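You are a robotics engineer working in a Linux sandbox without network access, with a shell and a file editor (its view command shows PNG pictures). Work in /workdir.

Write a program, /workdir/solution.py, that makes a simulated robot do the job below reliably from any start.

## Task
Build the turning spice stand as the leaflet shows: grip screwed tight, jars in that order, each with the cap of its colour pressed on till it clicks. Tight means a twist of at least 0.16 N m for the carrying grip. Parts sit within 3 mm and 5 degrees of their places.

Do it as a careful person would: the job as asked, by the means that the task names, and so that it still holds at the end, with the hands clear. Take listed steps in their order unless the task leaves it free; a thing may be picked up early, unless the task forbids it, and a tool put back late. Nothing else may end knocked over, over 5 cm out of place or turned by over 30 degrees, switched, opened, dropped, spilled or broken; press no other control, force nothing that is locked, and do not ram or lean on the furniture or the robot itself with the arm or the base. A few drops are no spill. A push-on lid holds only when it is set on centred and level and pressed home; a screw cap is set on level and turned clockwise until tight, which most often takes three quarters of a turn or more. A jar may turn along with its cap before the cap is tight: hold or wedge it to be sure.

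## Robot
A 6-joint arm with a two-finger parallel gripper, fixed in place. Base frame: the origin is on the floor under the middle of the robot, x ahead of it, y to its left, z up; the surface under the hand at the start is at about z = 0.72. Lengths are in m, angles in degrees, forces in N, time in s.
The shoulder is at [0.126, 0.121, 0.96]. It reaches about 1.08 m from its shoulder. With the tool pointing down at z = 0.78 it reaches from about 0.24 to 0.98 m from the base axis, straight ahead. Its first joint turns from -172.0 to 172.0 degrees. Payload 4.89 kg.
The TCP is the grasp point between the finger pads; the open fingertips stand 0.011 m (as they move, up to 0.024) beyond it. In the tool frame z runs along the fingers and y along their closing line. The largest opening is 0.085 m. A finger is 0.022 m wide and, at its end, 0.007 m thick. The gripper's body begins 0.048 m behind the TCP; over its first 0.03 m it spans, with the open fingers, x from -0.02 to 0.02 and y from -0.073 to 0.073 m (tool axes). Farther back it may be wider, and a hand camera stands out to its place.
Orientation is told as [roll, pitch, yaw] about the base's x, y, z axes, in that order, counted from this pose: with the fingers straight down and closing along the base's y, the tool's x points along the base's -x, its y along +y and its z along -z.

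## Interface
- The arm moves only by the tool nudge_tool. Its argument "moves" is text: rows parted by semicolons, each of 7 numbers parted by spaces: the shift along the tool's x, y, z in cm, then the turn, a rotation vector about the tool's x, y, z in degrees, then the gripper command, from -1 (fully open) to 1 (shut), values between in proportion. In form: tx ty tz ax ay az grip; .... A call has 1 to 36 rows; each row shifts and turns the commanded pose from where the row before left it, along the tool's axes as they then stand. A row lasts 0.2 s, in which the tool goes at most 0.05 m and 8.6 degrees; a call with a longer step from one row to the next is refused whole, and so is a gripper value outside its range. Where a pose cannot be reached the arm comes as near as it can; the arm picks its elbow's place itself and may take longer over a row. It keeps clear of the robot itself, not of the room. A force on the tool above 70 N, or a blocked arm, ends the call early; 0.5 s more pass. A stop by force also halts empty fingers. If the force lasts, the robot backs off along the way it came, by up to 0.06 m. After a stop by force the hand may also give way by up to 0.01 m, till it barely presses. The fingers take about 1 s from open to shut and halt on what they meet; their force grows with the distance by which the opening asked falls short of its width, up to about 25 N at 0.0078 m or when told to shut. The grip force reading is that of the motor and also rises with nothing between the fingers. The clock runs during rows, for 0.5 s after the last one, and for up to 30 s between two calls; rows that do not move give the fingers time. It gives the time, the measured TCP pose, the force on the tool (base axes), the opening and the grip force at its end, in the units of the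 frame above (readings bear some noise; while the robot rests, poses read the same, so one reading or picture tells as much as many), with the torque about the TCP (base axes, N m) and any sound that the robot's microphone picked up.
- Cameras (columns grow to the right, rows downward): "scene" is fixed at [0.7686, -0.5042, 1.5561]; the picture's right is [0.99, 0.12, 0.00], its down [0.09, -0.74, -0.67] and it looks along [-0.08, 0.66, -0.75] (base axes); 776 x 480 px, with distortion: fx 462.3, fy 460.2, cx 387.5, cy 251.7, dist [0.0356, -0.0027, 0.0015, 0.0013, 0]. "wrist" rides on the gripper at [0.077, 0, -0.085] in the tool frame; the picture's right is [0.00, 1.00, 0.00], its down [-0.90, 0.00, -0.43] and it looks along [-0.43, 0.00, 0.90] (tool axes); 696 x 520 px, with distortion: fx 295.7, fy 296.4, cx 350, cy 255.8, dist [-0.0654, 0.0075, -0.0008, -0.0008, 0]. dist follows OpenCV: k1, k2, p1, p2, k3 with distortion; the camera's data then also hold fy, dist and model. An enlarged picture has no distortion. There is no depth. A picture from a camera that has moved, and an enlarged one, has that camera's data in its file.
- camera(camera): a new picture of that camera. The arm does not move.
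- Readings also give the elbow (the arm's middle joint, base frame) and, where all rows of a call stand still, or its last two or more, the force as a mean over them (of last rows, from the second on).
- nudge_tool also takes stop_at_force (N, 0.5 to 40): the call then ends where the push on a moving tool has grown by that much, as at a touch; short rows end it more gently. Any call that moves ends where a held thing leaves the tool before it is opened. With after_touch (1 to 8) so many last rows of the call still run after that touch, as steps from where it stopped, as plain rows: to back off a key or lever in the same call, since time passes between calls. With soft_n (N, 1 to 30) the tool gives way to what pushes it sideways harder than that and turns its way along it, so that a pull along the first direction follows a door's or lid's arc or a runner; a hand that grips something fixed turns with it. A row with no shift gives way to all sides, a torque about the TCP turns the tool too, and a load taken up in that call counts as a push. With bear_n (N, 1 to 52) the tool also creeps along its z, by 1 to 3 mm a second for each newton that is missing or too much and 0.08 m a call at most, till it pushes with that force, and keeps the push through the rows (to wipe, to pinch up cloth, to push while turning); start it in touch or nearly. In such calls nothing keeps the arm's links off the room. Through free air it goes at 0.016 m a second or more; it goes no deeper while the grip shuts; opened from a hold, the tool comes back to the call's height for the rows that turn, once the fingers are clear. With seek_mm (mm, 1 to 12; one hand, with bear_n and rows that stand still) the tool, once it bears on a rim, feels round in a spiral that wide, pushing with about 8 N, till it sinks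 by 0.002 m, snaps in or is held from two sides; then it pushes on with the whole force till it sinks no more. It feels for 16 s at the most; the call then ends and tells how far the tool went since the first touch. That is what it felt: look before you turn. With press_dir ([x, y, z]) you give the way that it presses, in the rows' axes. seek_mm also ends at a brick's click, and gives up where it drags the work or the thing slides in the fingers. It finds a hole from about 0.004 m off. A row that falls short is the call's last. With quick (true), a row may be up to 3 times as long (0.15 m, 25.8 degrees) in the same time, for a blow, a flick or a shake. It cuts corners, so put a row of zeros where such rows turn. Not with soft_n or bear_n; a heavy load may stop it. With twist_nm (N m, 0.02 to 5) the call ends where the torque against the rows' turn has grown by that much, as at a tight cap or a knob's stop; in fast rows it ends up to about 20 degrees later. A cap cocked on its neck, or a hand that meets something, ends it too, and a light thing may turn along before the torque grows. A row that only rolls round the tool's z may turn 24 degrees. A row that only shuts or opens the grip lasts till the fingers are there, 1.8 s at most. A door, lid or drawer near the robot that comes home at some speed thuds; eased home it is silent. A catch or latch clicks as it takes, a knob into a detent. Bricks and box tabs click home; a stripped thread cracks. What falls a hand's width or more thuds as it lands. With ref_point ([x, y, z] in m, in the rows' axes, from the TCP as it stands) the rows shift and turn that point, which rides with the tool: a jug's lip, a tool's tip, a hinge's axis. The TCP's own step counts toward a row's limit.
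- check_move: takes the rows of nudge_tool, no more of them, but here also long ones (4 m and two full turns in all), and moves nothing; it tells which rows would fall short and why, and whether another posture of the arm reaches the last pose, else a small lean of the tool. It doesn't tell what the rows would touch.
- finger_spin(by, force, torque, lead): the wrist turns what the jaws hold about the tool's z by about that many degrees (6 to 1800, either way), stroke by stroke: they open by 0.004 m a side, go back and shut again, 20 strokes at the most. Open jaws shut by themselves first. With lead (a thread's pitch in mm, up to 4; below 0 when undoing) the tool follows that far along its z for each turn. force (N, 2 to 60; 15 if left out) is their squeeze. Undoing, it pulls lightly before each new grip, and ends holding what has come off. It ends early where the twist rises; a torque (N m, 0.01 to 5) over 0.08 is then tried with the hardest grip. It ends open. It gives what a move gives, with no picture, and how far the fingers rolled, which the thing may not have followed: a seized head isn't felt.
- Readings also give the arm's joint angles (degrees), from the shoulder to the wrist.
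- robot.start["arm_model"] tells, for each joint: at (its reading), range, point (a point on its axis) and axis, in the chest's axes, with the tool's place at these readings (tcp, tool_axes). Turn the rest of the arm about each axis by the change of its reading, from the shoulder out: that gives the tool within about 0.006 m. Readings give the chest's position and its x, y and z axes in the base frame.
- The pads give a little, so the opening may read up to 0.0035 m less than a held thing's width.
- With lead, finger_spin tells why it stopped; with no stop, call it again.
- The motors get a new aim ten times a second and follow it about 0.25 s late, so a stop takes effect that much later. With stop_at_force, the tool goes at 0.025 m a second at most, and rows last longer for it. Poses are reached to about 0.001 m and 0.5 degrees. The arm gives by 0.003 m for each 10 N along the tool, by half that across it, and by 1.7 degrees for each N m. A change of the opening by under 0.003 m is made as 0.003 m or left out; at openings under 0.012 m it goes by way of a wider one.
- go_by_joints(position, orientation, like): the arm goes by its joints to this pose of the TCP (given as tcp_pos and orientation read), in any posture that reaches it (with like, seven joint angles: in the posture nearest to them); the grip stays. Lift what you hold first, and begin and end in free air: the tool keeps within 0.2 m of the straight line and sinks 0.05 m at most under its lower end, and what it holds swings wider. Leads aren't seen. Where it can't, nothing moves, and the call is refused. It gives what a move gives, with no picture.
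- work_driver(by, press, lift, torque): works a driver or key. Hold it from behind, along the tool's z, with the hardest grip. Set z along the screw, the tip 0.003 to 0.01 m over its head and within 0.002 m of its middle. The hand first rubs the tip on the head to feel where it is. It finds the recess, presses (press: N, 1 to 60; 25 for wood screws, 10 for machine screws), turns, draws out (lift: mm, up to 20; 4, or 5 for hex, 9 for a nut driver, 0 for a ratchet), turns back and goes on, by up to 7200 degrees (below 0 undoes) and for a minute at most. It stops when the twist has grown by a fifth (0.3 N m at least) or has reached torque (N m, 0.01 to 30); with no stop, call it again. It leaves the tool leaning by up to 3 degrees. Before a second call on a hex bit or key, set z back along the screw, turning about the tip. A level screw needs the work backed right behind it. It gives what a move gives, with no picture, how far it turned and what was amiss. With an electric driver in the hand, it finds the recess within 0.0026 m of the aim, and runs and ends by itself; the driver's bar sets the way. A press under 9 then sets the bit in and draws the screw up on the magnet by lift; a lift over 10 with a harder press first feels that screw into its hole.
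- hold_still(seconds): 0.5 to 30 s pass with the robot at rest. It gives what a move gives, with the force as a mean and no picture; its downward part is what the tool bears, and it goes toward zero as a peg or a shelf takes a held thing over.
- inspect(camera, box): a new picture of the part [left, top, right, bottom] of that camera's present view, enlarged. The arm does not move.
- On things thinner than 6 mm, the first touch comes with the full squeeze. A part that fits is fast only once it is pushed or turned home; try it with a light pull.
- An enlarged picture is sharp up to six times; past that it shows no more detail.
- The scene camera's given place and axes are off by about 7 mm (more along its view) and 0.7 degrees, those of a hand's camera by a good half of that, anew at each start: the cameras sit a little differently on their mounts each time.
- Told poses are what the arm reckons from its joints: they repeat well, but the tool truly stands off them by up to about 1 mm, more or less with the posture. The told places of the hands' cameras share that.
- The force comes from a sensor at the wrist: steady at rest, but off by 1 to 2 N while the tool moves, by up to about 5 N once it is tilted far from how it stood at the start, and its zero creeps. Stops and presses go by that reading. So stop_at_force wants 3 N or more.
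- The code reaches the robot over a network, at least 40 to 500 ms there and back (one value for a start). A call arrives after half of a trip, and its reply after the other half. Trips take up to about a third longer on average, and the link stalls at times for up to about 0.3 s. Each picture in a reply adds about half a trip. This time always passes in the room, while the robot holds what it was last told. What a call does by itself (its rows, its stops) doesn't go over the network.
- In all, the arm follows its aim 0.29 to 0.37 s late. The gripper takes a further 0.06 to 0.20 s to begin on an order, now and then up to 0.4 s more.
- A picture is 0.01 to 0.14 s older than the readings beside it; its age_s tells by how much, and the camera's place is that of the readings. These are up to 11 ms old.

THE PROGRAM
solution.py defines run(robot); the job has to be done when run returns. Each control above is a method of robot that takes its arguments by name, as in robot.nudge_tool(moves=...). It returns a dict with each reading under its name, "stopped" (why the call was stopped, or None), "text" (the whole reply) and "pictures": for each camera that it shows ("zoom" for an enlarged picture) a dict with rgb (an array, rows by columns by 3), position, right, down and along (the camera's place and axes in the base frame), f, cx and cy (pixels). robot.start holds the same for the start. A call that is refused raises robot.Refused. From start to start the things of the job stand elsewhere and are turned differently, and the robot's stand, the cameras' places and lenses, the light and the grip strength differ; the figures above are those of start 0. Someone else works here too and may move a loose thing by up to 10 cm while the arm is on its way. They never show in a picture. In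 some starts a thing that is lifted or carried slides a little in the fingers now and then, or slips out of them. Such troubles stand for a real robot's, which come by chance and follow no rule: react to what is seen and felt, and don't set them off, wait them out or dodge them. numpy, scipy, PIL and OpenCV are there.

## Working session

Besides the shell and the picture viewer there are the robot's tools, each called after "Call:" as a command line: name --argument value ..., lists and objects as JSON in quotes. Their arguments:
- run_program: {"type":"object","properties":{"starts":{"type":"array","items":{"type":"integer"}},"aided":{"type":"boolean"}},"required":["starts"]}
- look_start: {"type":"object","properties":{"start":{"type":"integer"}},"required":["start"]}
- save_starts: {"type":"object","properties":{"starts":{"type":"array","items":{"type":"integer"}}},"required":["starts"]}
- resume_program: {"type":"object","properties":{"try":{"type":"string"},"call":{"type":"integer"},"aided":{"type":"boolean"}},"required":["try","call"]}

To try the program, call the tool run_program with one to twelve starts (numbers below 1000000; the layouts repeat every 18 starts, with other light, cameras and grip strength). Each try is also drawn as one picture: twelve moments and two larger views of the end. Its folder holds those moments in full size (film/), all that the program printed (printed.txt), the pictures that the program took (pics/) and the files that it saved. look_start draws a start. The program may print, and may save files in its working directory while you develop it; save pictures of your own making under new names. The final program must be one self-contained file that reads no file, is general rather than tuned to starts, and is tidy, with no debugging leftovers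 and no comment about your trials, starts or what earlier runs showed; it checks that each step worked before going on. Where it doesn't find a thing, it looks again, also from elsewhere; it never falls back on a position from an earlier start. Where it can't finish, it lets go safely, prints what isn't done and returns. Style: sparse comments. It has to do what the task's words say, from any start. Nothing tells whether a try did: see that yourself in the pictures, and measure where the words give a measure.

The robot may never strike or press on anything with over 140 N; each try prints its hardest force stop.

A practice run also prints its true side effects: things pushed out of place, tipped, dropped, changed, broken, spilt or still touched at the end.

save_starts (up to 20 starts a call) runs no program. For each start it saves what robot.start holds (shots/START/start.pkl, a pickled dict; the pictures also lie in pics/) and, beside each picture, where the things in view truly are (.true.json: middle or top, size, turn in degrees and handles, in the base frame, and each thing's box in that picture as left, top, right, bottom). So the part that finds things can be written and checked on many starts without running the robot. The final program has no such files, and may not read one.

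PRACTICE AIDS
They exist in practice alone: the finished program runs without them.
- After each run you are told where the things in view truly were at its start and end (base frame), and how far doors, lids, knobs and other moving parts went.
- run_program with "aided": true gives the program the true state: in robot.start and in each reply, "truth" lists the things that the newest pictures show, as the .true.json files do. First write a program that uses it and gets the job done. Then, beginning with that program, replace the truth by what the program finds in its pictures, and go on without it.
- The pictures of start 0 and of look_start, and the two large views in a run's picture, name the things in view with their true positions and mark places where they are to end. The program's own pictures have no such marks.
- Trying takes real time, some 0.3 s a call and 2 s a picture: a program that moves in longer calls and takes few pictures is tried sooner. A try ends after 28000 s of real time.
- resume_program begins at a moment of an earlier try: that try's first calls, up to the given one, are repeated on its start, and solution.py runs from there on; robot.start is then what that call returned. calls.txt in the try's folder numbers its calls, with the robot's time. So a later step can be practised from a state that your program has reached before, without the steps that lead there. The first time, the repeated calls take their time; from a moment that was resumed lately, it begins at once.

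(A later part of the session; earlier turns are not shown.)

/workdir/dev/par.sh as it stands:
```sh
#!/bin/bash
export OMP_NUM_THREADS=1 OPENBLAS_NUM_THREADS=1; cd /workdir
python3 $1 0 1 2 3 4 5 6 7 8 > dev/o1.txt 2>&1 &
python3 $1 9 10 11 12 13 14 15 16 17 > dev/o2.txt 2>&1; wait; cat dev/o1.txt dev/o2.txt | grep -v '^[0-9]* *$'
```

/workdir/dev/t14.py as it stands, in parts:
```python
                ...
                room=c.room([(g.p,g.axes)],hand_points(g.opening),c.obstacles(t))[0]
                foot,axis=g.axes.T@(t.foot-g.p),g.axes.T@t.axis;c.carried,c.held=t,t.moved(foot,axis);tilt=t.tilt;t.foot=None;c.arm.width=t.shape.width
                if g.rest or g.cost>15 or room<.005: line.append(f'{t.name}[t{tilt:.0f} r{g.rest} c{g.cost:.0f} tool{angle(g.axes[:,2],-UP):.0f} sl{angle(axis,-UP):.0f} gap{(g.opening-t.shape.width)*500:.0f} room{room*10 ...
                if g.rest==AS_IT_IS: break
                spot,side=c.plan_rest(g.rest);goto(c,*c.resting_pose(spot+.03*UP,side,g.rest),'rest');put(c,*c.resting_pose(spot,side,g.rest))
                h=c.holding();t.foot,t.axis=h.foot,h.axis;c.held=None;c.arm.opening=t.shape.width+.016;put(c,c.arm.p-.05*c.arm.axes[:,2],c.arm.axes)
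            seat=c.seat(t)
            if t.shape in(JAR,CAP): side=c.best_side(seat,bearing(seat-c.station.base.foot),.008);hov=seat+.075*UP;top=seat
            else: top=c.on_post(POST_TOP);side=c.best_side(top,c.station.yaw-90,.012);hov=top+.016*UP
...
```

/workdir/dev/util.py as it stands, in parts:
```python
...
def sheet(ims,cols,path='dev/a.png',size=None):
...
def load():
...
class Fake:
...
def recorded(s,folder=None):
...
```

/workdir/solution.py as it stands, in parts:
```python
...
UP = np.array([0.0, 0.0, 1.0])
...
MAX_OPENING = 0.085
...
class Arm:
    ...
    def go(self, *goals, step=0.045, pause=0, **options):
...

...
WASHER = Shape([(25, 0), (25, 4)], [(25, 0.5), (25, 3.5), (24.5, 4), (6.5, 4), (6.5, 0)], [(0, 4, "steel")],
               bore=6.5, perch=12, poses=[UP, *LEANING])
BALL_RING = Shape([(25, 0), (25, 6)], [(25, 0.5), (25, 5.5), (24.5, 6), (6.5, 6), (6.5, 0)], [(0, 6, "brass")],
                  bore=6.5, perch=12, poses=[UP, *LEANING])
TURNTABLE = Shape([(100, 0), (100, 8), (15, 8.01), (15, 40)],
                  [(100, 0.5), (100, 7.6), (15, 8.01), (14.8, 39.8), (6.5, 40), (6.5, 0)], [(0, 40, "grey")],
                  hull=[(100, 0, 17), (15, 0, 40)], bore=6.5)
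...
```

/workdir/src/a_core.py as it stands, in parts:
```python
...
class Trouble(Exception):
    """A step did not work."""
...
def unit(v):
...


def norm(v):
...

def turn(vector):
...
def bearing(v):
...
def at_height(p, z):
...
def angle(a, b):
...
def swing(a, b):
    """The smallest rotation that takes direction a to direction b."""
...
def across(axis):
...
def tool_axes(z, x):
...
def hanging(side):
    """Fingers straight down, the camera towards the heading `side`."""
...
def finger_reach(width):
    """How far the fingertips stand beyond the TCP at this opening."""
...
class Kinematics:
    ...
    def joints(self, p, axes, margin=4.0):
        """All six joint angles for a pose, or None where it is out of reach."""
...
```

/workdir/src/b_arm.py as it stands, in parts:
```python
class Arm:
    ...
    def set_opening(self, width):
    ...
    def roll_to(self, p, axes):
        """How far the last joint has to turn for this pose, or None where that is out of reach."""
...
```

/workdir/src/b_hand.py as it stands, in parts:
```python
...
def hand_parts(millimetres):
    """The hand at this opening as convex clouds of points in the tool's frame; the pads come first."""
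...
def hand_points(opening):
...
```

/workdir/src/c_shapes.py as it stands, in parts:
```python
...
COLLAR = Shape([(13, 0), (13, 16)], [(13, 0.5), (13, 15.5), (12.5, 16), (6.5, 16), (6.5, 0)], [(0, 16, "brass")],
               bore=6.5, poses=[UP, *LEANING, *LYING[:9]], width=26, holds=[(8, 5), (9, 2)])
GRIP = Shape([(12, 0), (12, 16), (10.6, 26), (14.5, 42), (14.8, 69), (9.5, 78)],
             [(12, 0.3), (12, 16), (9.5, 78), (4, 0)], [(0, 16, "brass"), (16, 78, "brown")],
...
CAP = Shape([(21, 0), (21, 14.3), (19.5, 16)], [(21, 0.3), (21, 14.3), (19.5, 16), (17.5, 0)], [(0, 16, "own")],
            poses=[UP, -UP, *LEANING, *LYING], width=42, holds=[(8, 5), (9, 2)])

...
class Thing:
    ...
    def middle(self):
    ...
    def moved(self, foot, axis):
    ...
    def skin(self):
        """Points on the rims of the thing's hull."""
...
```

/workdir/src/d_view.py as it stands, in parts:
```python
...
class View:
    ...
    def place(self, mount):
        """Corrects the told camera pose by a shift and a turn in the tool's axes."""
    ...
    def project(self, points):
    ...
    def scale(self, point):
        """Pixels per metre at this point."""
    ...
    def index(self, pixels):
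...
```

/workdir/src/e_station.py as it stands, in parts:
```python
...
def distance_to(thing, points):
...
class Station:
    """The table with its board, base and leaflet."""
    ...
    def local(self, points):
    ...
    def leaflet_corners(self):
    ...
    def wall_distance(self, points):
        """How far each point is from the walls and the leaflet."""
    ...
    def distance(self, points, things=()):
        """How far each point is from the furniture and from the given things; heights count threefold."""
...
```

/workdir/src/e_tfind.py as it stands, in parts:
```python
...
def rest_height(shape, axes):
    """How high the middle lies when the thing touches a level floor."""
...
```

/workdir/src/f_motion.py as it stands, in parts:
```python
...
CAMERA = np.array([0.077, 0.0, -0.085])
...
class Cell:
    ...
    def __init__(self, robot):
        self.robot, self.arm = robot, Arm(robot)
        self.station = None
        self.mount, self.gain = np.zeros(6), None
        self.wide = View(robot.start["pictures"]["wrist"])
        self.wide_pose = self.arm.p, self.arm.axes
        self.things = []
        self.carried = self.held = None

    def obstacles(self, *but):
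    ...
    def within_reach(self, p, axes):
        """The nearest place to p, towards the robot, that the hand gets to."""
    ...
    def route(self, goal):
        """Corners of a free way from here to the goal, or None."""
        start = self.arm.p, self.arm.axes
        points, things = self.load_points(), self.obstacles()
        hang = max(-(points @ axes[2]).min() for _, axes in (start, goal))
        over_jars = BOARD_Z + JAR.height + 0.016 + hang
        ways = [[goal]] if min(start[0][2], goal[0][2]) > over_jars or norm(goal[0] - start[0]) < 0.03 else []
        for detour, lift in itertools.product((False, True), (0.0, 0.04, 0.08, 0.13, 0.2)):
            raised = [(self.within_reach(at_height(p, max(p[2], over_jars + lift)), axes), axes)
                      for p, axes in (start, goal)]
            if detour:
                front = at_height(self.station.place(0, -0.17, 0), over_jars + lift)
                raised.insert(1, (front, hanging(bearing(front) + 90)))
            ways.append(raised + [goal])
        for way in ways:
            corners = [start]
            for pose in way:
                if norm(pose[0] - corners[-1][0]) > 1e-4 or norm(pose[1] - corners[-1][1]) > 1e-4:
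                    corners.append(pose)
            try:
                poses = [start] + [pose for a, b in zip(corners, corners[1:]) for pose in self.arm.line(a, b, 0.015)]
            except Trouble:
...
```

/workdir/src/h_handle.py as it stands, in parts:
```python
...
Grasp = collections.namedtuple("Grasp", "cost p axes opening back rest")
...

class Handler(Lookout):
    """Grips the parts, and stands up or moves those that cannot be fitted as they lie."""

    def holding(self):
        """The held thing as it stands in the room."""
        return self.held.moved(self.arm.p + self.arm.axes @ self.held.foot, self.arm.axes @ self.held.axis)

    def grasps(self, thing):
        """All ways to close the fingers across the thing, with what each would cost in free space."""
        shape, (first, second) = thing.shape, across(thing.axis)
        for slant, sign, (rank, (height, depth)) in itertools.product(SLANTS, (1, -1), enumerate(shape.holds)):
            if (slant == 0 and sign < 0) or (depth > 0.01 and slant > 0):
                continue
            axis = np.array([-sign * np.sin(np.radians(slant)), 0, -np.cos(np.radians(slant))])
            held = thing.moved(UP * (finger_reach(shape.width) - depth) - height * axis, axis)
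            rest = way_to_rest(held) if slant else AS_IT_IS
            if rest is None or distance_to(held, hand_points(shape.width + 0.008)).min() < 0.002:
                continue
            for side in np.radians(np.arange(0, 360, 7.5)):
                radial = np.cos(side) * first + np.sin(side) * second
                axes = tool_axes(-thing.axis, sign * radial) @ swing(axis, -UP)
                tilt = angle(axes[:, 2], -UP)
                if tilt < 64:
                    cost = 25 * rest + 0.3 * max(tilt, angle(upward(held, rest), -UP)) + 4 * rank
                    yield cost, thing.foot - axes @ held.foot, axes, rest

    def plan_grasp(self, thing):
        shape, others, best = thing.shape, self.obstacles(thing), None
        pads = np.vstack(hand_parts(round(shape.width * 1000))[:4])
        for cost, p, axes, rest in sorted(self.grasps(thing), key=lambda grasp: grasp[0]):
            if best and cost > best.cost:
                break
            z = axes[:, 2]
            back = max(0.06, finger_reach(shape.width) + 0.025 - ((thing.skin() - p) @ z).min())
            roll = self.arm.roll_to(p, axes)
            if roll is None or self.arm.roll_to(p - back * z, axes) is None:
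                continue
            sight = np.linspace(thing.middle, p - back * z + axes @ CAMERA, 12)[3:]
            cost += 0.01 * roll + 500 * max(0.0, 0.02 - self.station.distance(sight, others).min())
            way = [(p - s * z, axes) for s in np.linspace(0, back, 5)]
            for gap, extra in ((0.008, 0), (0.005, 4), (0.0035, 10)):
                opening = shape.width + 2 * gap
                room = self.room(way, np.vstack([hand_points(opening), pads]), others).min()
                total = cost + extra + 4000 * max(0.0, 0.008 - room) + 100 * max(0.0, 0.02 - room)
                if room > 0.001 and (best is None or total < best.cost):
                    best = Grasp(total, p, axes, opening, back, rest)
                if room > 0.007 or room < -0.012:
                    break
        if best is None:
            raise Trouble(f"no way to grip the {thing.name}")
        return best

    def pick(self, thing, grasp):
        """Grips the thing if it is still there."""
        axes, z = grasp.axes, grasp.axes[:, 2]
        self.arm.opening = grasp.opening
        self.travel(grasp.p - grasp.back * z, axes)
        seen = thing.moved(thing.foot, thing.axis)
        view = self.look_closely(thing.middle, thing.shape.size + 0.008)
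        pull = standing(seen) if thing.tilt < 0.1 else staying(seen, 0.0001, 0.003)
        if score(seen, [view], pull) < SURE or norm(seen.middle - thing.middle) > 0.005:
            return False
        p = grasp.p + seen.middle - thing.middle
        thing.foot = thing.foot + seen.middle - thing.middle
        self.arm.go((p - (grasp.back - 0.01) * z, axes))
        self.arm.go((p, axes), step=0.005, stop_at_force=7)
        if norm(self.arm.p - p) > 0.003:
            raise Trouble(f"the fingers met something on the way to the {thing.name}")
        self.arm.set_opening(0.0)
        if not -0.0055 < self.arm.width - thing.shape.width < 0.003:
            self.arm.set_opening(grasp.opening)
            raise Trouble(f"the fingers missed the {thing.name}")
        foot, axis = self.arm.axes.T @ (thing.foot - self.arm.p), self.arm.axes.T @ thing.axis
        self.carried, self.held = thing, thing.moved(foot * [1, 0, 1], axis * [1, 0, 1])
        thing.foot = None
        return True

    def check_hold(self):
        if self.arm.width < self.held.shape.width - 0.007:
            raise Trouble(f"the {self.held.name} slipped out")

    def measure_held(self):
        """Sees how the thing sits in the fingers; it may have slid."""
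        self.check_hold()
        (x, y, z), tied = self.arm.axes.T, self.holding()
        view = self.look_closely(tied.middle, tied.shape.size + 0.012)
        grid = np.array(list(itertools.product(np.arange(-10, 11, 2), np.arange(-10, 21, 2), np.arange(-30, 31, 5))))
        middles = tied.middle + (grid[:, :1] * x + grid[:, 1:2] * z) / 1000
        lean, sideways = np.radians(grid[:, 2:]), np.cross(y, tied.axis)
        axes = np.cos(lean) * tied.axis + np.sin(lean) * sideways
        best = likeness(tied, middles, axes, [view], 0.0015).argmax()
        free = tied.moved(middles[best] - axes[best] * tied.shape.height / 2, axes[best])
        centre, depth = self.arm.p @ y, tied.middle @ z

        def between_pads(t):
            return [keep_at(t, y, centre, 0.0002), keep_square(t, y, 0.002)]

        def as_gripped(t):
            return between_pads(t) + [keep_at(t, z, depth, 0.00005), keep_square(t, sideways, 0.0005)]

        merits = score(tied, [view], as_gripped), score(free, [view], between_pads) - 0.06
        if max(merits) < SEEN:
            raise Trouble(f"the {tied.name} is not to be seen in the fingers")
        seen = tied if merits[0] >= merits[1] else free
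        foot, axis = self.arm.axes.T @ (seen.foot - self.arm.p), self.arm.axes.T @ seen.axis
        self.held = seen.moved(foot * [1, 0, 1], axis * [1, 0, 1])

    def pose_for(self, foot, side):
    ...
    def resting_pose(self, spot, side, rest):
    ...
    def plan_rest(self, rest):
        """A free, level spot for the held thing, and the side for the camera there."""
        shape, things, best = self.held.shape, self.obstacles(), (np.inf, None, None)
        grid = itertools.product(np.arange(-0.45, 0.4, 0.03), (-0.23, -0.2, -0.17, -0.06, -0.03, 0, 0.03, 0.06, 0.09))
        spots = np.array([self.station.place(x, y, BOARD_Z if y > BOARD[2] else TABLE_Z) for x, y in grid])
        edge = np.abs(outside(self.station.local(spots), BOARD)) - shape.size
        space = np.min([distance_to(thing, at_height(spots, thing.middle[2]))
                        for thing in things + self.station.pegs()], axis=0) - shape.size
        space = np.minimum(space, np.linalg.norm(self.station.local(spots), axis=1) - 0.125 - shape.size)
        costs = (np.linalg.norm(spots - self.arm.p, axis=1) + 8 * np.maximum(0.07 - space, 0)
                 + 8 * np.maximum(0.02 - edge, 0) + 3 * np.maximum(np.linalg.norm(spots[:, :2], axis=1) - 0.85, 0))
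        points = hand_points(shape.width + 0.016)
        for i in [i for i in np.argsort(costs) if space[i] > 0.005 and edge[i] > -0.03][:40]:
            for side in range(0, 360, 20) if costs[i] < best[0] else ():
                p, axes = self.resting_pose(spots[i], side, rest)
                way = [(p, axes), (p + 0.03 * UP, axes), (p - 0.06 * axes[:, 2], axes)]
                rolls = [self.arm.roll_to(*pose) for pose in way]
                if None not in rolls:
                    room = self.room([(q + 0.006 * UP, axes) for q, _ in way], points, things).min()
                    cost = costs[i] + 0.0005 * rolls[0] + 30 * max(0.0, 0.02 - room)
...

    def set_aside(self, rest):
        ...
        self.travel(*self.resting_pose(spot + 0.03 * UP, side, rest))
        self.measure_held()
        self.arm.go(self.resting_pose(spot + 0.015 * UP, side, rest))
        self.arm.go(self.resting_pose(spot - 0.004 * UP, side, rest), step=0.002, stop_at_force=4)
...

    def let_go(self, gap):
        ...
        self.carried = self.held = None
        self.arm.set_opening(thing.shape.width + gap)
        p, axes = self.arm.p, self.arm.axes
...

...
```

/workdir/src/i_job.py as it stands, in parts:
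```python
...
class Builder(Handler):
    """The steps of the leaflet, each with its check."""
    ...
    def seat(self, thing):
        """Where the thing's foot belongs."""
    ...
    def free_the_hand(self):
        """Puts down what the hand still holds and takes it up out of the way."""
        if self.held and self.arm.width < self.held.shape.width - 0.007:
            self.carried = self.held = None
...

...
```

```bash
cd /workdir; cat > dev/t15.py <<'EOF'
from util import *;load()
import sys,time
for s in range(18):
    d=pickle.load(open(f"/workdir/runs/{('007' if s<9 else '008')}_start{s}/log.pkl",'rb'))
    c=Builder(Fake(s));c.mount,post=pickle.load(open('/workdir/dev/cal.pkl','rb'))[s];c.station=Station(post,d['yaw'])
    for t,(f,a) in zip(c.things,pickle.load(open(f'dev/found{s}.pkl','rb'))): t.foot,t.axis=f,a
    out=[]
    for t in c.things:
        w=c.station.wall_distance(t.skin()).min()
        if (w<.06 and t.shape not in (WASHER,BALL_RING,TURNTABLE)) or (t.tilt>45 and norm(t.foot[:2])>.9): out.append(f'{t.name} loc{(c.station.local(t.middle)*1000).round()} z{t.middle[2]:.3f} ax{bearing(t.axis)-c.station.yaw:.0f}/{t.tilt:.0f} wall{w*1000:.0f} r{norm(t.foot[:2]):.2f}')
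    print(s,' | '.join(out))
EOF
python3 dev/t15.py; python3 - <<'EOF'
import sys;sys.path.insert(0,'/workdir/dev')
from util import *;load()
ims=[]
for s,names in ((5,('carrying grip','toothpick jar')),(3,('carrying grip',))):
    c,G,TR=recorded(s)
    print(G.keys())
    for n in names:
        for v in G.get(n,[])[:2]: ims.append(v.image[:,:,::-1].clip(0,255).astype('uint8'))
sheet(ims,3,size=(560,420))
EOF
```

```text
0 carrying grip loc[-303.  267.] z0.736 ax15/88 wall20 r0.83 | thyme jar loc[193. 177.] z0.758 ax45/0 wall29 r0.89 | curry jar loc[109. 175.] z0.759 ax-117/2 wall31 r0.85 | pepper jar loc[362. 269.] z0.750 ax87/69 wall132 r1.04
1 ginger jar loc[482.  74.] z0.741 ax0/89 wall290 r0.91 | curry jar loc[169. 179.] z0.758 ax45/0 wall28 r0.83
2 brass collar loc[-281.  245.] z0.728 ax45/0 wall27 r0.78 | ginger jar loc[248. 209.] z0.758 ax45/0 wall41 r0.83 | curry jar loc[178. 159.] z0.758 ax45/0 wall45 r0.75
3 ginger jar loc[288. 276.] z0.742 ax92/86 wall76 r1.07 | curry jar loc[114. 182.] z0.758 ax45/0 wall25 r0.92 | pepper jar loc[210. 160.] z0.758 ax45/0 wall47 r0.96
4 ginger jar loc[233. 272.] z0.740 ax95/90 wall20 r0.94 | curry jar loc[178. 160.] z0.758 ax45/0 wall44 r0.84
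5 carrying grip loc[-591.  200.] z0.733 ax-91/93 wall23 r0.90 | toothpick jar loc[219. 268.] z0.741 ax98/92 wall5 r0.91 | curry jar loc[115. 179.] z0.758 ax45/0 wall27 r0.81
6 toothpick jar loc[255. 218.] z0.758 ax45/0 wall45 r1.07
7 thyme jar loc[147. 142.] z0.758 ax46/0 wall60 r0.81 | curry jar loc[-127.  174.] z0.759 ax-94/2 wall32 r0.76
8 carrying grip loc[-380.  311.] z0.732 ax130/91 wall85 r0.97 | curry jar loc[116. 183.] z0.758 ax45/0 wall24 r0.91
9 thyme jar loc[116. 151.] z0.758 ax46/0 wall52 r0.85 | curry jar loc[176. 162.] z0.758 ax46/0 wall42 r0.90 | pepper jar loc[477. 160.] z0.738 ax-4/86 wall252 r1.07
10 ginger jar loc[489. 121.] z0.741 ax4/92 wall280 r1.09 | pepper jar loc[221. 217.] z0.758 ax45/0 wall13 r1.04
11 curry jar loc[147. 175.] z0.758 ax45/0 wall31 r0.89
12 carrying grip loc[-530.  309.] z0.734 ax50/89 wall65 r0.90 | curry jar loc[155. 186.] z0.759 ax-19/6 wall21 r0.77
13 pepper jar loc[217. 203.] z0.758 ax45/0 wall17 r0.99 | salt jar loc[355. 270.] z0.747 ax88/76 wall132 r1.09
14 curry jar loc[141. 193.] z0.758 ax45/0 wall15 r0.85 | salt jar loc[242. 184.] z0.758 ax45/0 wall47 r0.90
15 toothpick jar loc[475.  83.] z0.741 ax4/92 wall279 r0.94 | thyme jar loc[-153.  188.] z0.760 ax-72/3 wall20 r0.76
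16 carrying grip loc[-289.  236.] z0.739 ax90/98 wall32 r0.82 | ginger jar loc[489. 121.] z0.742 ax4/87 wall281 r1.05 | thyme jar loc[-170.  168.] z0.758 ax45/0 wall37 r0.80 | curry jar loc[119. 171.] z0.758 ax45/0 wall35 r0.89 | pepper jar loc[203. 269.] z0.743 ax97/91 wall-10 r0.99
17 brass collar loc[-301.  297.] z0.728 ax45/0 wall46 r0.87 | curry jar loc[112. 147.] z0.758 ax45/0 wall55 r0.78
dict_keys(['cal', 'round', 'ball ring', 'salt jar', 'toothpick jar', 'carrying grip', 'white jar cap', 'red jar cap'])
dict_keys(['cal', 'round', 'ball ring', 'brass collar', 'salt jar', 'ginger jar', 'carrying grip', 'white jar cap', 'red jar cap'])
```

View /workdir/dev/a.png

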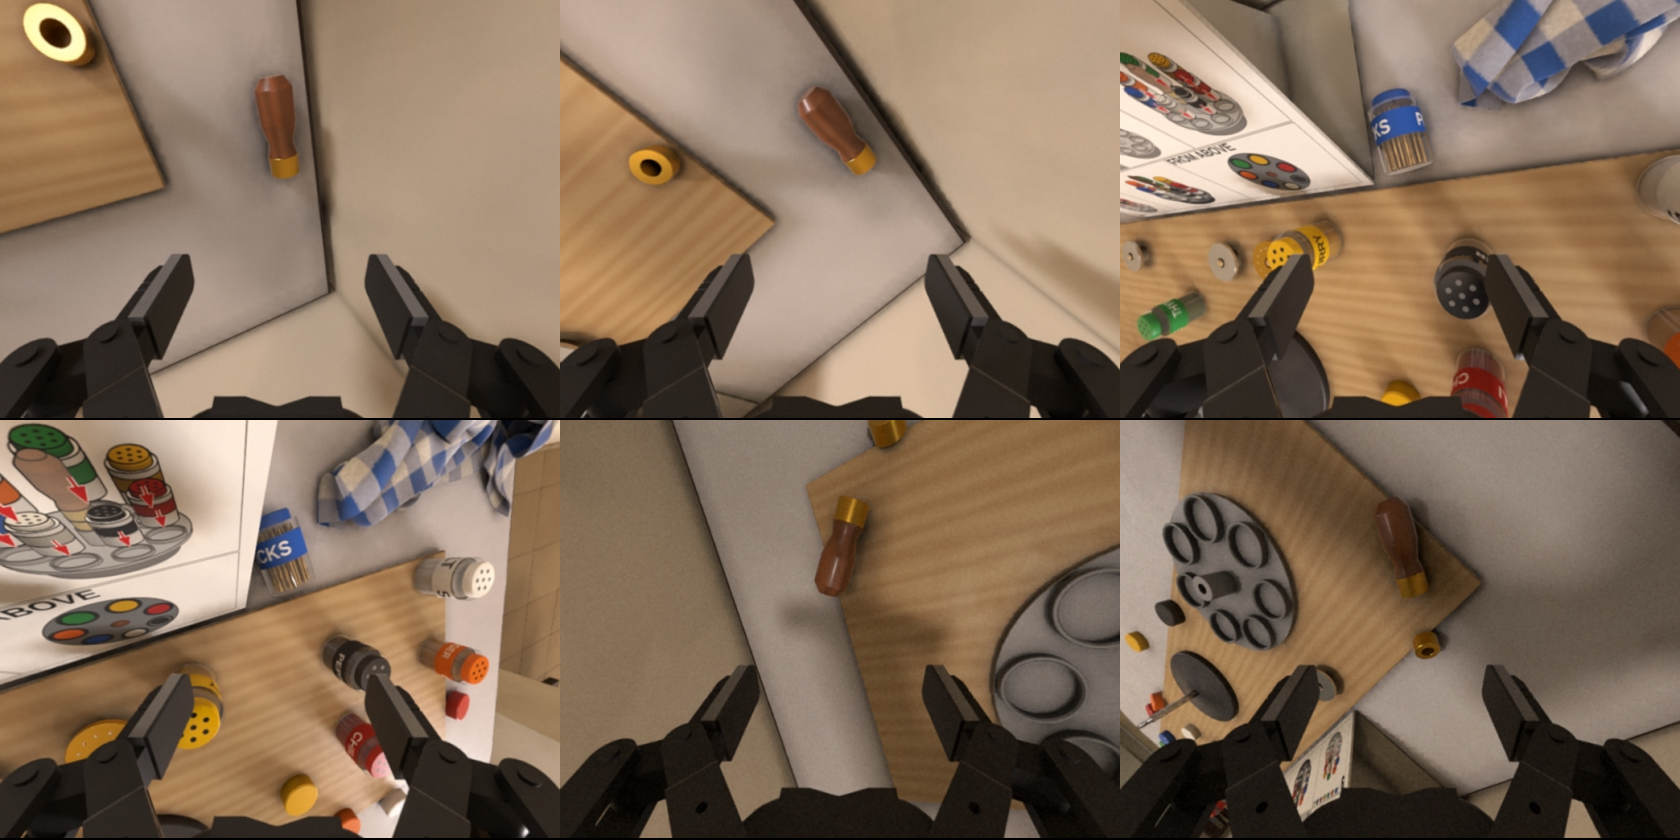

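```bash
cd /workdir; cat > dev/ed.py <<'EOF'
def edit(f,*pairs):
    f='/workdir/'+f
    s=open(f).read()
    for a,b in pairs:
        assert a in s,(f,a)
        s=s.replace(a,b)
    open(f,'w').write(s)
def swap(f,start,end,new):
    f='/workdir/'+f
    s=open(f).read();i=s.index(start);j=s.index(end,i+1) if end else len(s)
    s=s[:i]+new+s[j:]
    open(f,'w').write(s)
EOF
cat > /tmp/fix.py <<'EOF'
import sys;sys.path.insert(0,'/workdir/dev')
from ed import *
swap('src/h_handle.py','Grasp = ','class Handler','''Grasp = collections.namedtuple("Grasp", "cost p axes span rest opening back", defaults=(None, None))
AS_IT_IS, STANDING, LAID = range(3)  # how a gripped thing can be put down: in its place, or first aside
SLANTS = (0, 12, 20, 28, 35, 40, 45, 50, 55, 62, 70, 80, 90, 100, 110, 118, 125, 130, 135, 140, 145)


def upward(held, rest):
    """The direction in the tool's frame that points up when the held thing stands or lies."""
    return unit(held.axis * held.axis[2] - UP) if rest == LAID else held.axis


def way_to_rest(held):
    """Whether the hand can stand the thing on the table, or only lay it down; None if neither."""
    points = hand_points(held.shape.width)
    for rest in (STANDING, LAID):
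        up = upward(held, rest)
        heights = (points - held.middle) @ up + rest_height(held.shape, UP * (up @ held.axis))
        if angle(up, -UP) < 64 and (heights > np.where(points[:, 2] > 0, 0.0005, 0.004)).all():
            return rest
    return None


def grasps_across(thing):
    shape, (first, second) = thing.shape, across(thing.axis)
    for slant, sign, (rank, (height, depth)) in itertools.product(SLANTS, (1, -1), enumerate(shape.holds)):
        if (slant == 0 and sign < 0) or (depth > 0.01 and slant > 0):
            continue
        axis = np.array([-sign * np.sin(np.radians(slant)), 0, -np.cos(np.radians(slant))])
        held = thing.moved(UP * (finger_reach(shape.width) - depth) - height * axis, axis)
        rest = way_to_rest(held) if slant else AS_IT_IS
        if rest is None or distance_to(held, hand_points(shape.width + 0.008)).min() < 0.002:
            continue
        for side in np.radians(np.arange(0, 360, 7.5)):
            axes = tool_axes(-thing.axis, sign * (np.cos(side) * first + np.sin(side) * second)) @ swing(axis, -UP)
            tilt = max(angle(axes[:, 2], -UP), angle(upward(held, rest), -UP))
            if tilt < 64:
                yield Grasp(25 * rest + 0.3 * tilt + 4 * rank, thing.foot - axes @ held.foot, axes, shape.width, rest)


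def grasps_by_the_ends(thing):
    """For a thing that lies too near a wall for a finger to get between."""
    if abs(thing.tilt - 90) > 25:
        return
    span, down = thing.shape.height, unit(thing.axis * thing.axis[2] - UP)
    for lean, sign, depth, aside in itertools.product(range(-60, 61, 10), (1, -1), (0.008, 0.004), (0, 0.005, -0.005)):
        z = turn(thing.axis * np.radians(lean)) @ down
        axes = tool_axes(z, sign * np.cross(thing.axis, z))
        p = thing.middle + axes @ [aside, 0, depth - finger_reach(span)]
        yield Grasp(75 + 0.2 * abs(lean) + 1000 * (abs(aside) - depth), p, axes, span, LAID)


''')
swap('src/h_handle.py','    def grasps(self','    def pick','''    def plan_grasp(self, thing):
        others, best = self.obstacles(thing), None
        for grasp in sorted([*grasps_across(thing), *grasps_by_the_ends(thing)], key=lambda grasp: grasp.cost):
            cost, p, axes, span = grasp[:4]
            if best and cost > best.cost:
                break
            z = axes[:, 2]
            back = max(0.06, finger_reach(span) + 0.025 - ((thing.skin() - p) @ z).min())
            roll = self.arm.roll_to(p, axes)
            if roll is None or self.arm.roll_to(p - back * z, axes) is None:
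                continue
            sight = np.linspace(thing.middle, p - back * z + axes @ CAMERA, 12)[3:]
            cost += 0.01 * roll + 500 * max(0.0, 0.02 - self.station.distance(sight, others).min())
            way = [(p - s * z, axes) for s in np.linspace(0, back, 5)]
            pads = np.vstack(hand_parts(round(span * 1000))[:4])
            for gap, extra in ((0.008, 0), (0.005, 4), (0.0035, 10)):
                opening = min(span + 2 * gap, MAX_OPENING)
                room = self.room(way, np.vstack([hand_points(opening), pads]), others).min()
                total = cost + extra + 4000 * max(0.0, 0.008 - room) + 100 * max(0.0, 0.02 - room)
                if room > 0.001 and (best is None or total < best.cost):
                    best = grasp._replace(cost=total, opening=opening, back=back)
                if room > 0.007 or room < -0.012:
                    break
        if best is None:
            raise Trouble(f"no way to grip the {thing.name}")
        return best

''')
edit('src/h_handle.py',
('self.arm.width - thing.shape.width < 0.003','self.arm.width - grasp.span < 0.003'),
('''        foot, axis = self.arm.axes.T @ (thing.foot - self.arm.p), self.arm.axes.T @ thing.axis
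        self.carried, self.held = thing, thing.moved(foot * [1, 0, 1], axis * [1, 0, 1])
        thing.foot = None
        return True

    def check_hold(self):
        if self.arm.width < self.held.shape.width - 0.007:
''','''        self.carried, self.span = thing, grasp.span
        self.note_held(thing)
        thing.foot = None
        return True

    def note_held(self, seen):
        """Keeps the thing's pose in the tool's frame; the pads centre it."""
        middle, axis = self.arm.axes.T @ (seen.middle - self.arm.p), self.arm.axes.T @ seen.axis
        axis = unit(axis * ([1, 0, 1] if self.span == seen.shape.width else [0, 1, 0]))
        self.held = seen.moved(middle * [1, 0, 1] - axis * seen.shape.height / 2, axis)

    def has_slipped_out(self):
        return self.arm.width < self.span - 0.007

    def check_hold(self):
        if self.has_slipped_out():
'''),
('''        seen = tied if merits[0] >= merits[1] else free
        foot, axis = self.arm.axes.T @ (seen.foot - self.arm.p), self.arm.axes.T @ seen.axis
        self.held = seen.moved(foot * [1, 0, 1], axis * [1, 0, 1])
''','''        self.note_held(tied if merits[0] >= merits[1] else free)
'''),
('hand_points(shape.width + 0.016)','hand_points(min(self.span + 0.016, MAX_OPENING))'),
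('''        self.measure_held()
        self.arm.go(self.resting_pose(spot + 0.015''','''        if self.span == self.held.shape.width:
            self.measure_held()
        self.arm.go(self.resting_pose(spot + 0.015'''),
('self.arm.set_opening(thing.shape.width + gap)','self.arm.set_opening(min(self.span + gap, MAX_OPENING))'),
)
edit('src/i_job.py',('self.held and self.arm.width < self.held.shape.width - 0.007','self.held and self.has_slipped_out()'))
edit('src/f_motion.py',('self.carried = self.held = None','self.carried = self.held = self.span = None'))
edit('src/c_shapes.py',('width=42, holds=[(8, 5), (9, 2)])','width=42, holds=[(8, 5), (9, 2), (12.5, 2.5), (3.5, 2.5)])'),('width=26, holds=[(8, 5), (9, 2)])','width=26,\n               holds=[(8, 5), (9, 2), (12.5, 2.5), (3.5, 2.5)])'))
edit('src/f_motion.py',('''        for detour, lift in itertools.product((False, True), (0.0, 0.04, 0.08, 0.13, 0.2)):
            raised = [(self.within_reach(at_height(p, max(p[2], over_jars + lift)), axes), axes)
                      for p, axes in (start, goal)]
''','''        for detour, back, lift in itertools.product((False, True), (0.0, 0.05), (0.0, 0.04, 0.08, 0.13, 0.2)):
            ends = [(p - back * axes[:, 2], axes) for p, axes in (start, goal)]
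            raised = [(self.within_reach(at_height(p, max(p[2], over_jars + lift)), axes), axes) for p, axes in ends]
'''),('ways.append(raised + [goal])','ways.append([ends[0], *raised, ends[1], goal])'))
edit('dev/t14.py',("foot,axis=g.axes.T@(t.foot-g.p),g.axes.T@t.axis;c.carried,c.held=t,t.moved(foot,axis);tilt=t.tilt;t.foot=None;c.arm.width=t.shape.width","c.carried,c.span=t,g.span;c.note_held(t);axis=c.held.axis;tilt=t.tilt;t.foot=None;c.arm.width=g.span"),
("(g.opening-t.shape.width)","(g.opening-g.span)"),("c.arm.opening=t.shape.width+.016","c.arm.opening=min(.085,c.span+.016)"),("            seat=c.seat(t)\n","            else: raise Trouble('loop')\n            seat=c.seat(t)\n"),
("if g.rest or g.cost>15 or room<.005","if g.cost>50 or room<.005 or (g.rest==0 and g.cost>15) or k>1 or (k and g.rest and tilt<45)"),("r{g.rest} ","r{g.rest}{'E'*(g.span!=t.shape.width)} "))
EOF
python3 /tmp/fix.py; time bash dev/par.sh dev/t14.py
```

```text
0 22s carrying grip[t88 r2 c61 tool12 sl100 gap8 room10] carrying grip[t0 r0 c0 tool0 sl0 gap8 room117] pepper jar[t69 r2 c57 tool23 sl90 gap8 room58] pepper jar[t0 r0 c0 tool0 sl0 gap8 room61]
1 20s ginger jar[t89 r2 c51 tool1 sl90 gap8 room47] ginger jar[t0 r0 c0 tool0 sl0 gap8 room67]
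2 22s NEAR yellow cap brass collar[t0 r0 c18 tool0 sl0 gap8 room8] carrying grip[t89 r1 c53 tool28 sl62 gap8 room14] salt jar[t80 r2 c53 tool7 sl80 gap8 room50] salt jar[t0 r0 c0 tool0 sl0 gap8 room71]
3 23s !!carrying grip: no route pre ginger jar[t86 r2 c62 tool35 sl118 gap8 room11] ginger jar[t0 r0 c0 tool0 sl0 gap8 room86]
4 23s ginger jar[t90 r2 c79 tool30 sl110 gap5 room5] ginger jar[t0 r0 c0 tool0 sl0 gap8 room28]
Traceback (most recent call last):
  File "/workdir/dev/t14.py", line 25, in <module>
    if g.cost>50 or room<.005 or (g.rest==0 and g.cost>15) or k>1 or (k and g.rest and tilt<45): line.append(f'{t.name}[t{tilt:.0f} r{g.rest}{'E'*(g.span!=t.shape.width)} c{g.cost:.0f} tool{angle(g.axes[:,2],-UP):.0f} sl{angle(axis,-UP):.0f} gap{(g.opening-g.span)*500:.0f} room{room*1000:.0f}]')
                                                                                                                                              ~~~^^~~~~~~~~~~~~~~~~~~~~~~
TypeError: can't multiply sequence by non-int of type 'numpy.bool'
9 23s pepper jar[t86 r2 c100 tool42 sl125 gap5 room1] pepper jar[t0 r0 c0 tool0 sl0 gap8 room74]
10 22s carrying grip[t90 r2 c55 tool0 sl90 gap8 room29] carrying grip[t90 r2 c54 tool0 sl90 gap8 room30] carrying grip[t90 r2 c54 tool0 sl90 gap8 room30] carrying grip[t90 r2 c54 tool0 sl90 gap8 room30] !!carrying grip: loop !!ginger jar: no way to grip the ginger jar
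11 21s carrying grip[t95 r1 c53 tool33 sl62 gap8 room15]
12 20s carrying grip[t89 r2 c55 tool1 sl90 gap8 room26] carrying grip[t0 r0 c0 tool0 sl0 gap8 room126]
13 22s carrying grip[t86 r1 c53 tool28 sl62 gap8 room11] salt jar[t76 r2 c64 tool45 sl118 gap8 room28] salt jar[t90 r2 c50 tool0 sl90 gap8 room48] salt jar[t90 r2 c50 tool0 sl90 gap8 room48] salt jar[t90 r2 c50 tool0 sl90 gap8 room48] !!salt jar: loop
14 20s NEAR yellow cap yellow cap[t0 r0 c26 tool0 sl0 gap8 room4]
15 25s NEAR black cap toothpick jar[t92 r2 c54 tool8 sl90 gap8 room33] toothpick jar[t0 r0 c0 tool0 sl0 gap8 room80]
16 22s carrying grip[t98 r2 c65 tool22 sl118 gap8 room11] carrying grip[t0 r0 c0 tool0 sl0 gap8 room94] ginger jar[t87 r2 c59 tool28 sl110 gap8 room12] ginger jar[t0 r0 c0 tool0 sl0 gap8 room77] !!pepper jar: no way to grip the pepper jar
17 20s !!brass collar: no route pre carrying grip[t92 r2 c56 tool2 sl90 gap8 room23] carrying grip[t0 r0 c0 tool0 sl0 gap8 room126] toothpick jar[t90 r2 c51 tool0 sl90 gap8 room46] toothpick jar[t0 r0 c0 tool0 sl0 gap8 room75]
real	3m13.944s
user	5m7.043s
sys	0m0.343s
```

```bash
cd /workdir; sed -i "s/'E'\*(g.span!=t.shape.width)/'E'*int(g.span!=t.shape.width)/; s/if g.cost>50 or room<.005 or (g.rest==0 and g.cost>15) or k>1 or/if g.cost>62 or room<.005 or (g.rest==0 and g.cost>15) or k>2 or/" dev/t14.py; cat >> dev/util.py <<'EOF'
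def planned(s):
    import __main__ as M
    d=pickle.load(open(f"/workdir/runs/{('007' if s<9 else '008')}_start{s}/log.pkl",'rb'))
    c=M.Builder(Fake(s));c.mount,post=pickle.load(open('/workdir/dev/cal.pkl','rb'))[s];c.station=M.Station(post,d['yaw'])
    for t,(f,a) in zip(c.things,pickle.load(open(f'/workdir/dev/found{s}.pkl','rb'))): t.foot,t.axis=f,a
    c.arm.p,c.arm.axes=c.station.place(0,0,1.0),M.hanging(-135)
    return c
EOF
cat > dev/t16.py <<'EOF'
from util import *;load()
for s,name in ((10,'ginger jar'),(16,'pepper jar'),(9,'pepper jar'),(5,'toothpick jar'),(5,'carrying grip')):
    c=planned(s);t=[t for t in c.things if t.name==name][0];out=[]
    print(s,name,t.middle.round(3),t.axis.round(2),'other',[ (o.name,round(norm(o.middle-t.middle),3)) for o in c.obstacles(t) if norm(o.middle-t.middle)<.12])
    for g in [*grasps_across(t),*grasps_by_the_ends(t)]:
        if c.arm.model.joints(g.p,g.axes,margin=2.) is None: continue
        z=g.axes[:,2];way=[(g.p-k*z,g.axes) for k in (0,.03,.06)]
        out.append((round(c.room(way,hand_points(min(.085,g.span+.007)),c.obstacles(t)).min()*1000,1),round(g.cost),g.span,round(angle(z,-UP)),c.arm.model.joints(g.p,g.axes,margin=2.).round()))
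    out.sort(key=lambda o:-o[0]);print(len(out));[print('  ',o) for o in out[:4]]
for s,name in ((3,'carrying grip'),(17,'brass collar')):
    c=planned(s);t=[t for t in c.things if t.name==name][0];g=c.plan_grasp(t);p=g.p-g.back*g.axes[:,2]
    print(s,c.arm.model.joints(g.p,g.axes).round(),c.arm.model.joints(p,g.axes).round(),c.station.local(p),p[2],c.room([(p,g.axes)],hand_points(g.opening),c.obstacles()),c.route((p,g.axes)) is not None)
    print([ (round(z,2),(c.room([(c.within_reach(at_height(p,z),g.axes),g.axes)],hand_points(g.opening),c.obstacles())*1000).round()) for z in np.arange(.82,1.1,.04)])
EOF
python3 dev/t16.py
```

```text
10 ginger jar [1.11  0.08  0.741] [ 0.75 -0.66 -0.04] other []
100
   (np.float64(2.4), 67, 0.042, 43, array([  -1.,   93.,    7.,  142.,  100., -135.]))
   (np.float64(0.7), 68, 0.042, 47, array([   0.,   94.,    8.,  148.,  104., -135.]))
   (np.float64(-2.9), 66, 0.042, 39, array([ -5.,  89.,  12., 140.,  85.,  46.]))
   (np.float64(-2.9), 66, 0.042, 39, array([  -5.,   89.,   12.,  140.,   85., -134.]))
16 pepper jar [0.978 0.28  0.743] [ 0.62  0.79 -0.02] other []
417
   (np.float64(-17.9), 69, 0.042, 51, array([ -3.,  89.,   9.,  96.,  39., -42.]))
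   (np.float64(-17.9), 69, 0.042, 51, array([ -3.,  89.,   9.,  96.,  39., 138.]))
   (np.float64(-18.0), 72, 0.042, 59, array([ -4.,  89.,  14.,  99.,  31., -38.]))
   (np.float64(-18.0), 72, 0.042, 59, array([ -4.,  89.,  14.,  99.,  31., 142.]))
9 pepper jar [ 1.092 -0.067  0.738] [ 0.65 -0.76  0.07] other [('salt jar', 0.092)]
182
   (np.float64(1.9), 66, 0.042, 42, array([ -8.,  88.,  18., 145., 105.,  40.]))
   (np.float64(1.9), 66, 0.042, 42, array([  -8.,   88.,   18.,  145.,  105., -140.]))
   (np.float64(-0.2), 65, 0.042, 35, array([ -9.,  89.,  12., 135., 100.,  40.]))
   (np.float64(-0.2), 65, 0.042, 35, array([  -9.,   89.,   12.,  135.,  100., -140.]))
5 toothpick jar [0.882 0.303 0.741] [ 0.6   0.8  -0.03] other []
603
   (np.float64(10.4), 74, np.float64(0.06), 10, array([ 9., 77., 21., 90., 84., 46.]))
   (np.float64(7.8), 73, np.float64(0.06), 10, array([10., 76., 23., 90., 84., 46.]))
   (np.float64(6.2), 69, np.float64(0.06), 10, array([10., 76., 23., 91., 84., 46.]))
   (np.float64(4.3), 78, np.float64(0.06), 10, array([10., 75., 25., 91., 84., 46.]))
5 carrying grip [0.262 0.828 0.733] [-0.72 -0.69 -0.05] other []
696
   (np.float64(19.0), 82, np.float64(0.078), 30, array([ 59.,  60.,  68., 139.,  62., -72.]))
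   (np.float64(16.7), 84, np.float64(0.078), 40, array([ 57.,  61.,  71., 145.,  52., -73.]))
   (np.float64(15.0), 86, np.float64(0.078), 50, array([ 54.,  63.,  73., 151.,  42., 106.]))
   (np.float64(11.7), 84, np.float64(0.078), 40, array([ 57.,  61.,  71., 145.,  52., 107.]))
3 [ 55.  48.  92. 160. 108.  40.] [ 56.  41.  95. 155. 108.  42.] [-0.49640444  0.1156575 ] 0.8121170298591374 [0.01125377] True
[(np.float64(0.82), array([11.])), (np.float64(0.86), array([11.])), (np.float64(0.9), array([11.])), (np.float64(0.94), array([11.])), (np.float64(0.98), array([11.])), (np.float64(1.02), array([11.])), (np.float64(1.06), array([11.])), (np.float64(1.1), array([11.]))]
17 [ 46.  62.  54. 116.  90. -51.] [ 46.  58.  52. 110.  90. -51.] [-0.30128142  0.29706701] 0.8070342506795218 [0.00771789] False
[(np.float64(0.82), array([8.])), (np.float64(0.86), array([10.])), (np.float64(0.9), array([18.])), (np.float64(0.94), array([33.])), (np.float64(0.98), array([50.])), (np.float64(1.02), array([69.])), (np.float64(1.06), array([77.])), (np.float64(1.1), array([97.]))]
```

```bash
cd /workdir; python3 - <<'EOF'
import sys;sys.path.insert(0,'/workdir/dev')
from util import *;load()
ims=[]
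for s in (16,4):
    c,G,TR=recorded(s);tgt=c.station.place(.2,.27,.75)
    vs=[v for k in G for v in G[k] if k!='cal' and (abs(v.project(tgt)-v.size/2)<v.size*.36).all() and norm(v.eye-tgt)<.45]
    print(len(vs))
    for v in vs[:4]:
        u=v.project(tgt);h=int(.13*v.scale(tgt));o=np.round(u-h);z=420/(2*h)
        im=cv2.warpAffine(v.image[:,:,::-1].clip(0,255).astype('uint8'),np.array([[z,0,-o[0]*z],[0,z,-o[1]*z]]),(420,420),flags=cv2.INTER_CUBIC)
        C=c.station.leaflet_corners()[3:];C[1]=C[0]+.5*(C[1]-C[0])
        for a,b in ((0,1),(0,2)):
            for q in (v.project(np.linspace(C[a],C[b],25))-o)*z: cv2.circle(im,tuple(q.astype(int)),1,(255,255,0),-1)
        ims.append(im)
    while len(ims)%4: ims.append(ims[-1]*0)
sheet(ims,4)
c=planned(0);print(c.arm.model.limits,c.arm.model.hand,c.arm.model.link,c.arm.model.upper,c.arm.model.fore)
EOF
```

```text
6
6
[[-170.  170.]
 [ -95.  112.]
 [   2.  164.]
 [ -66.  273.]
 [-170.  170.]
 [-175.  175.]] 0.24209747999999975 0.09995869999999998 0.42505425872440833 0.39205116443507815
```

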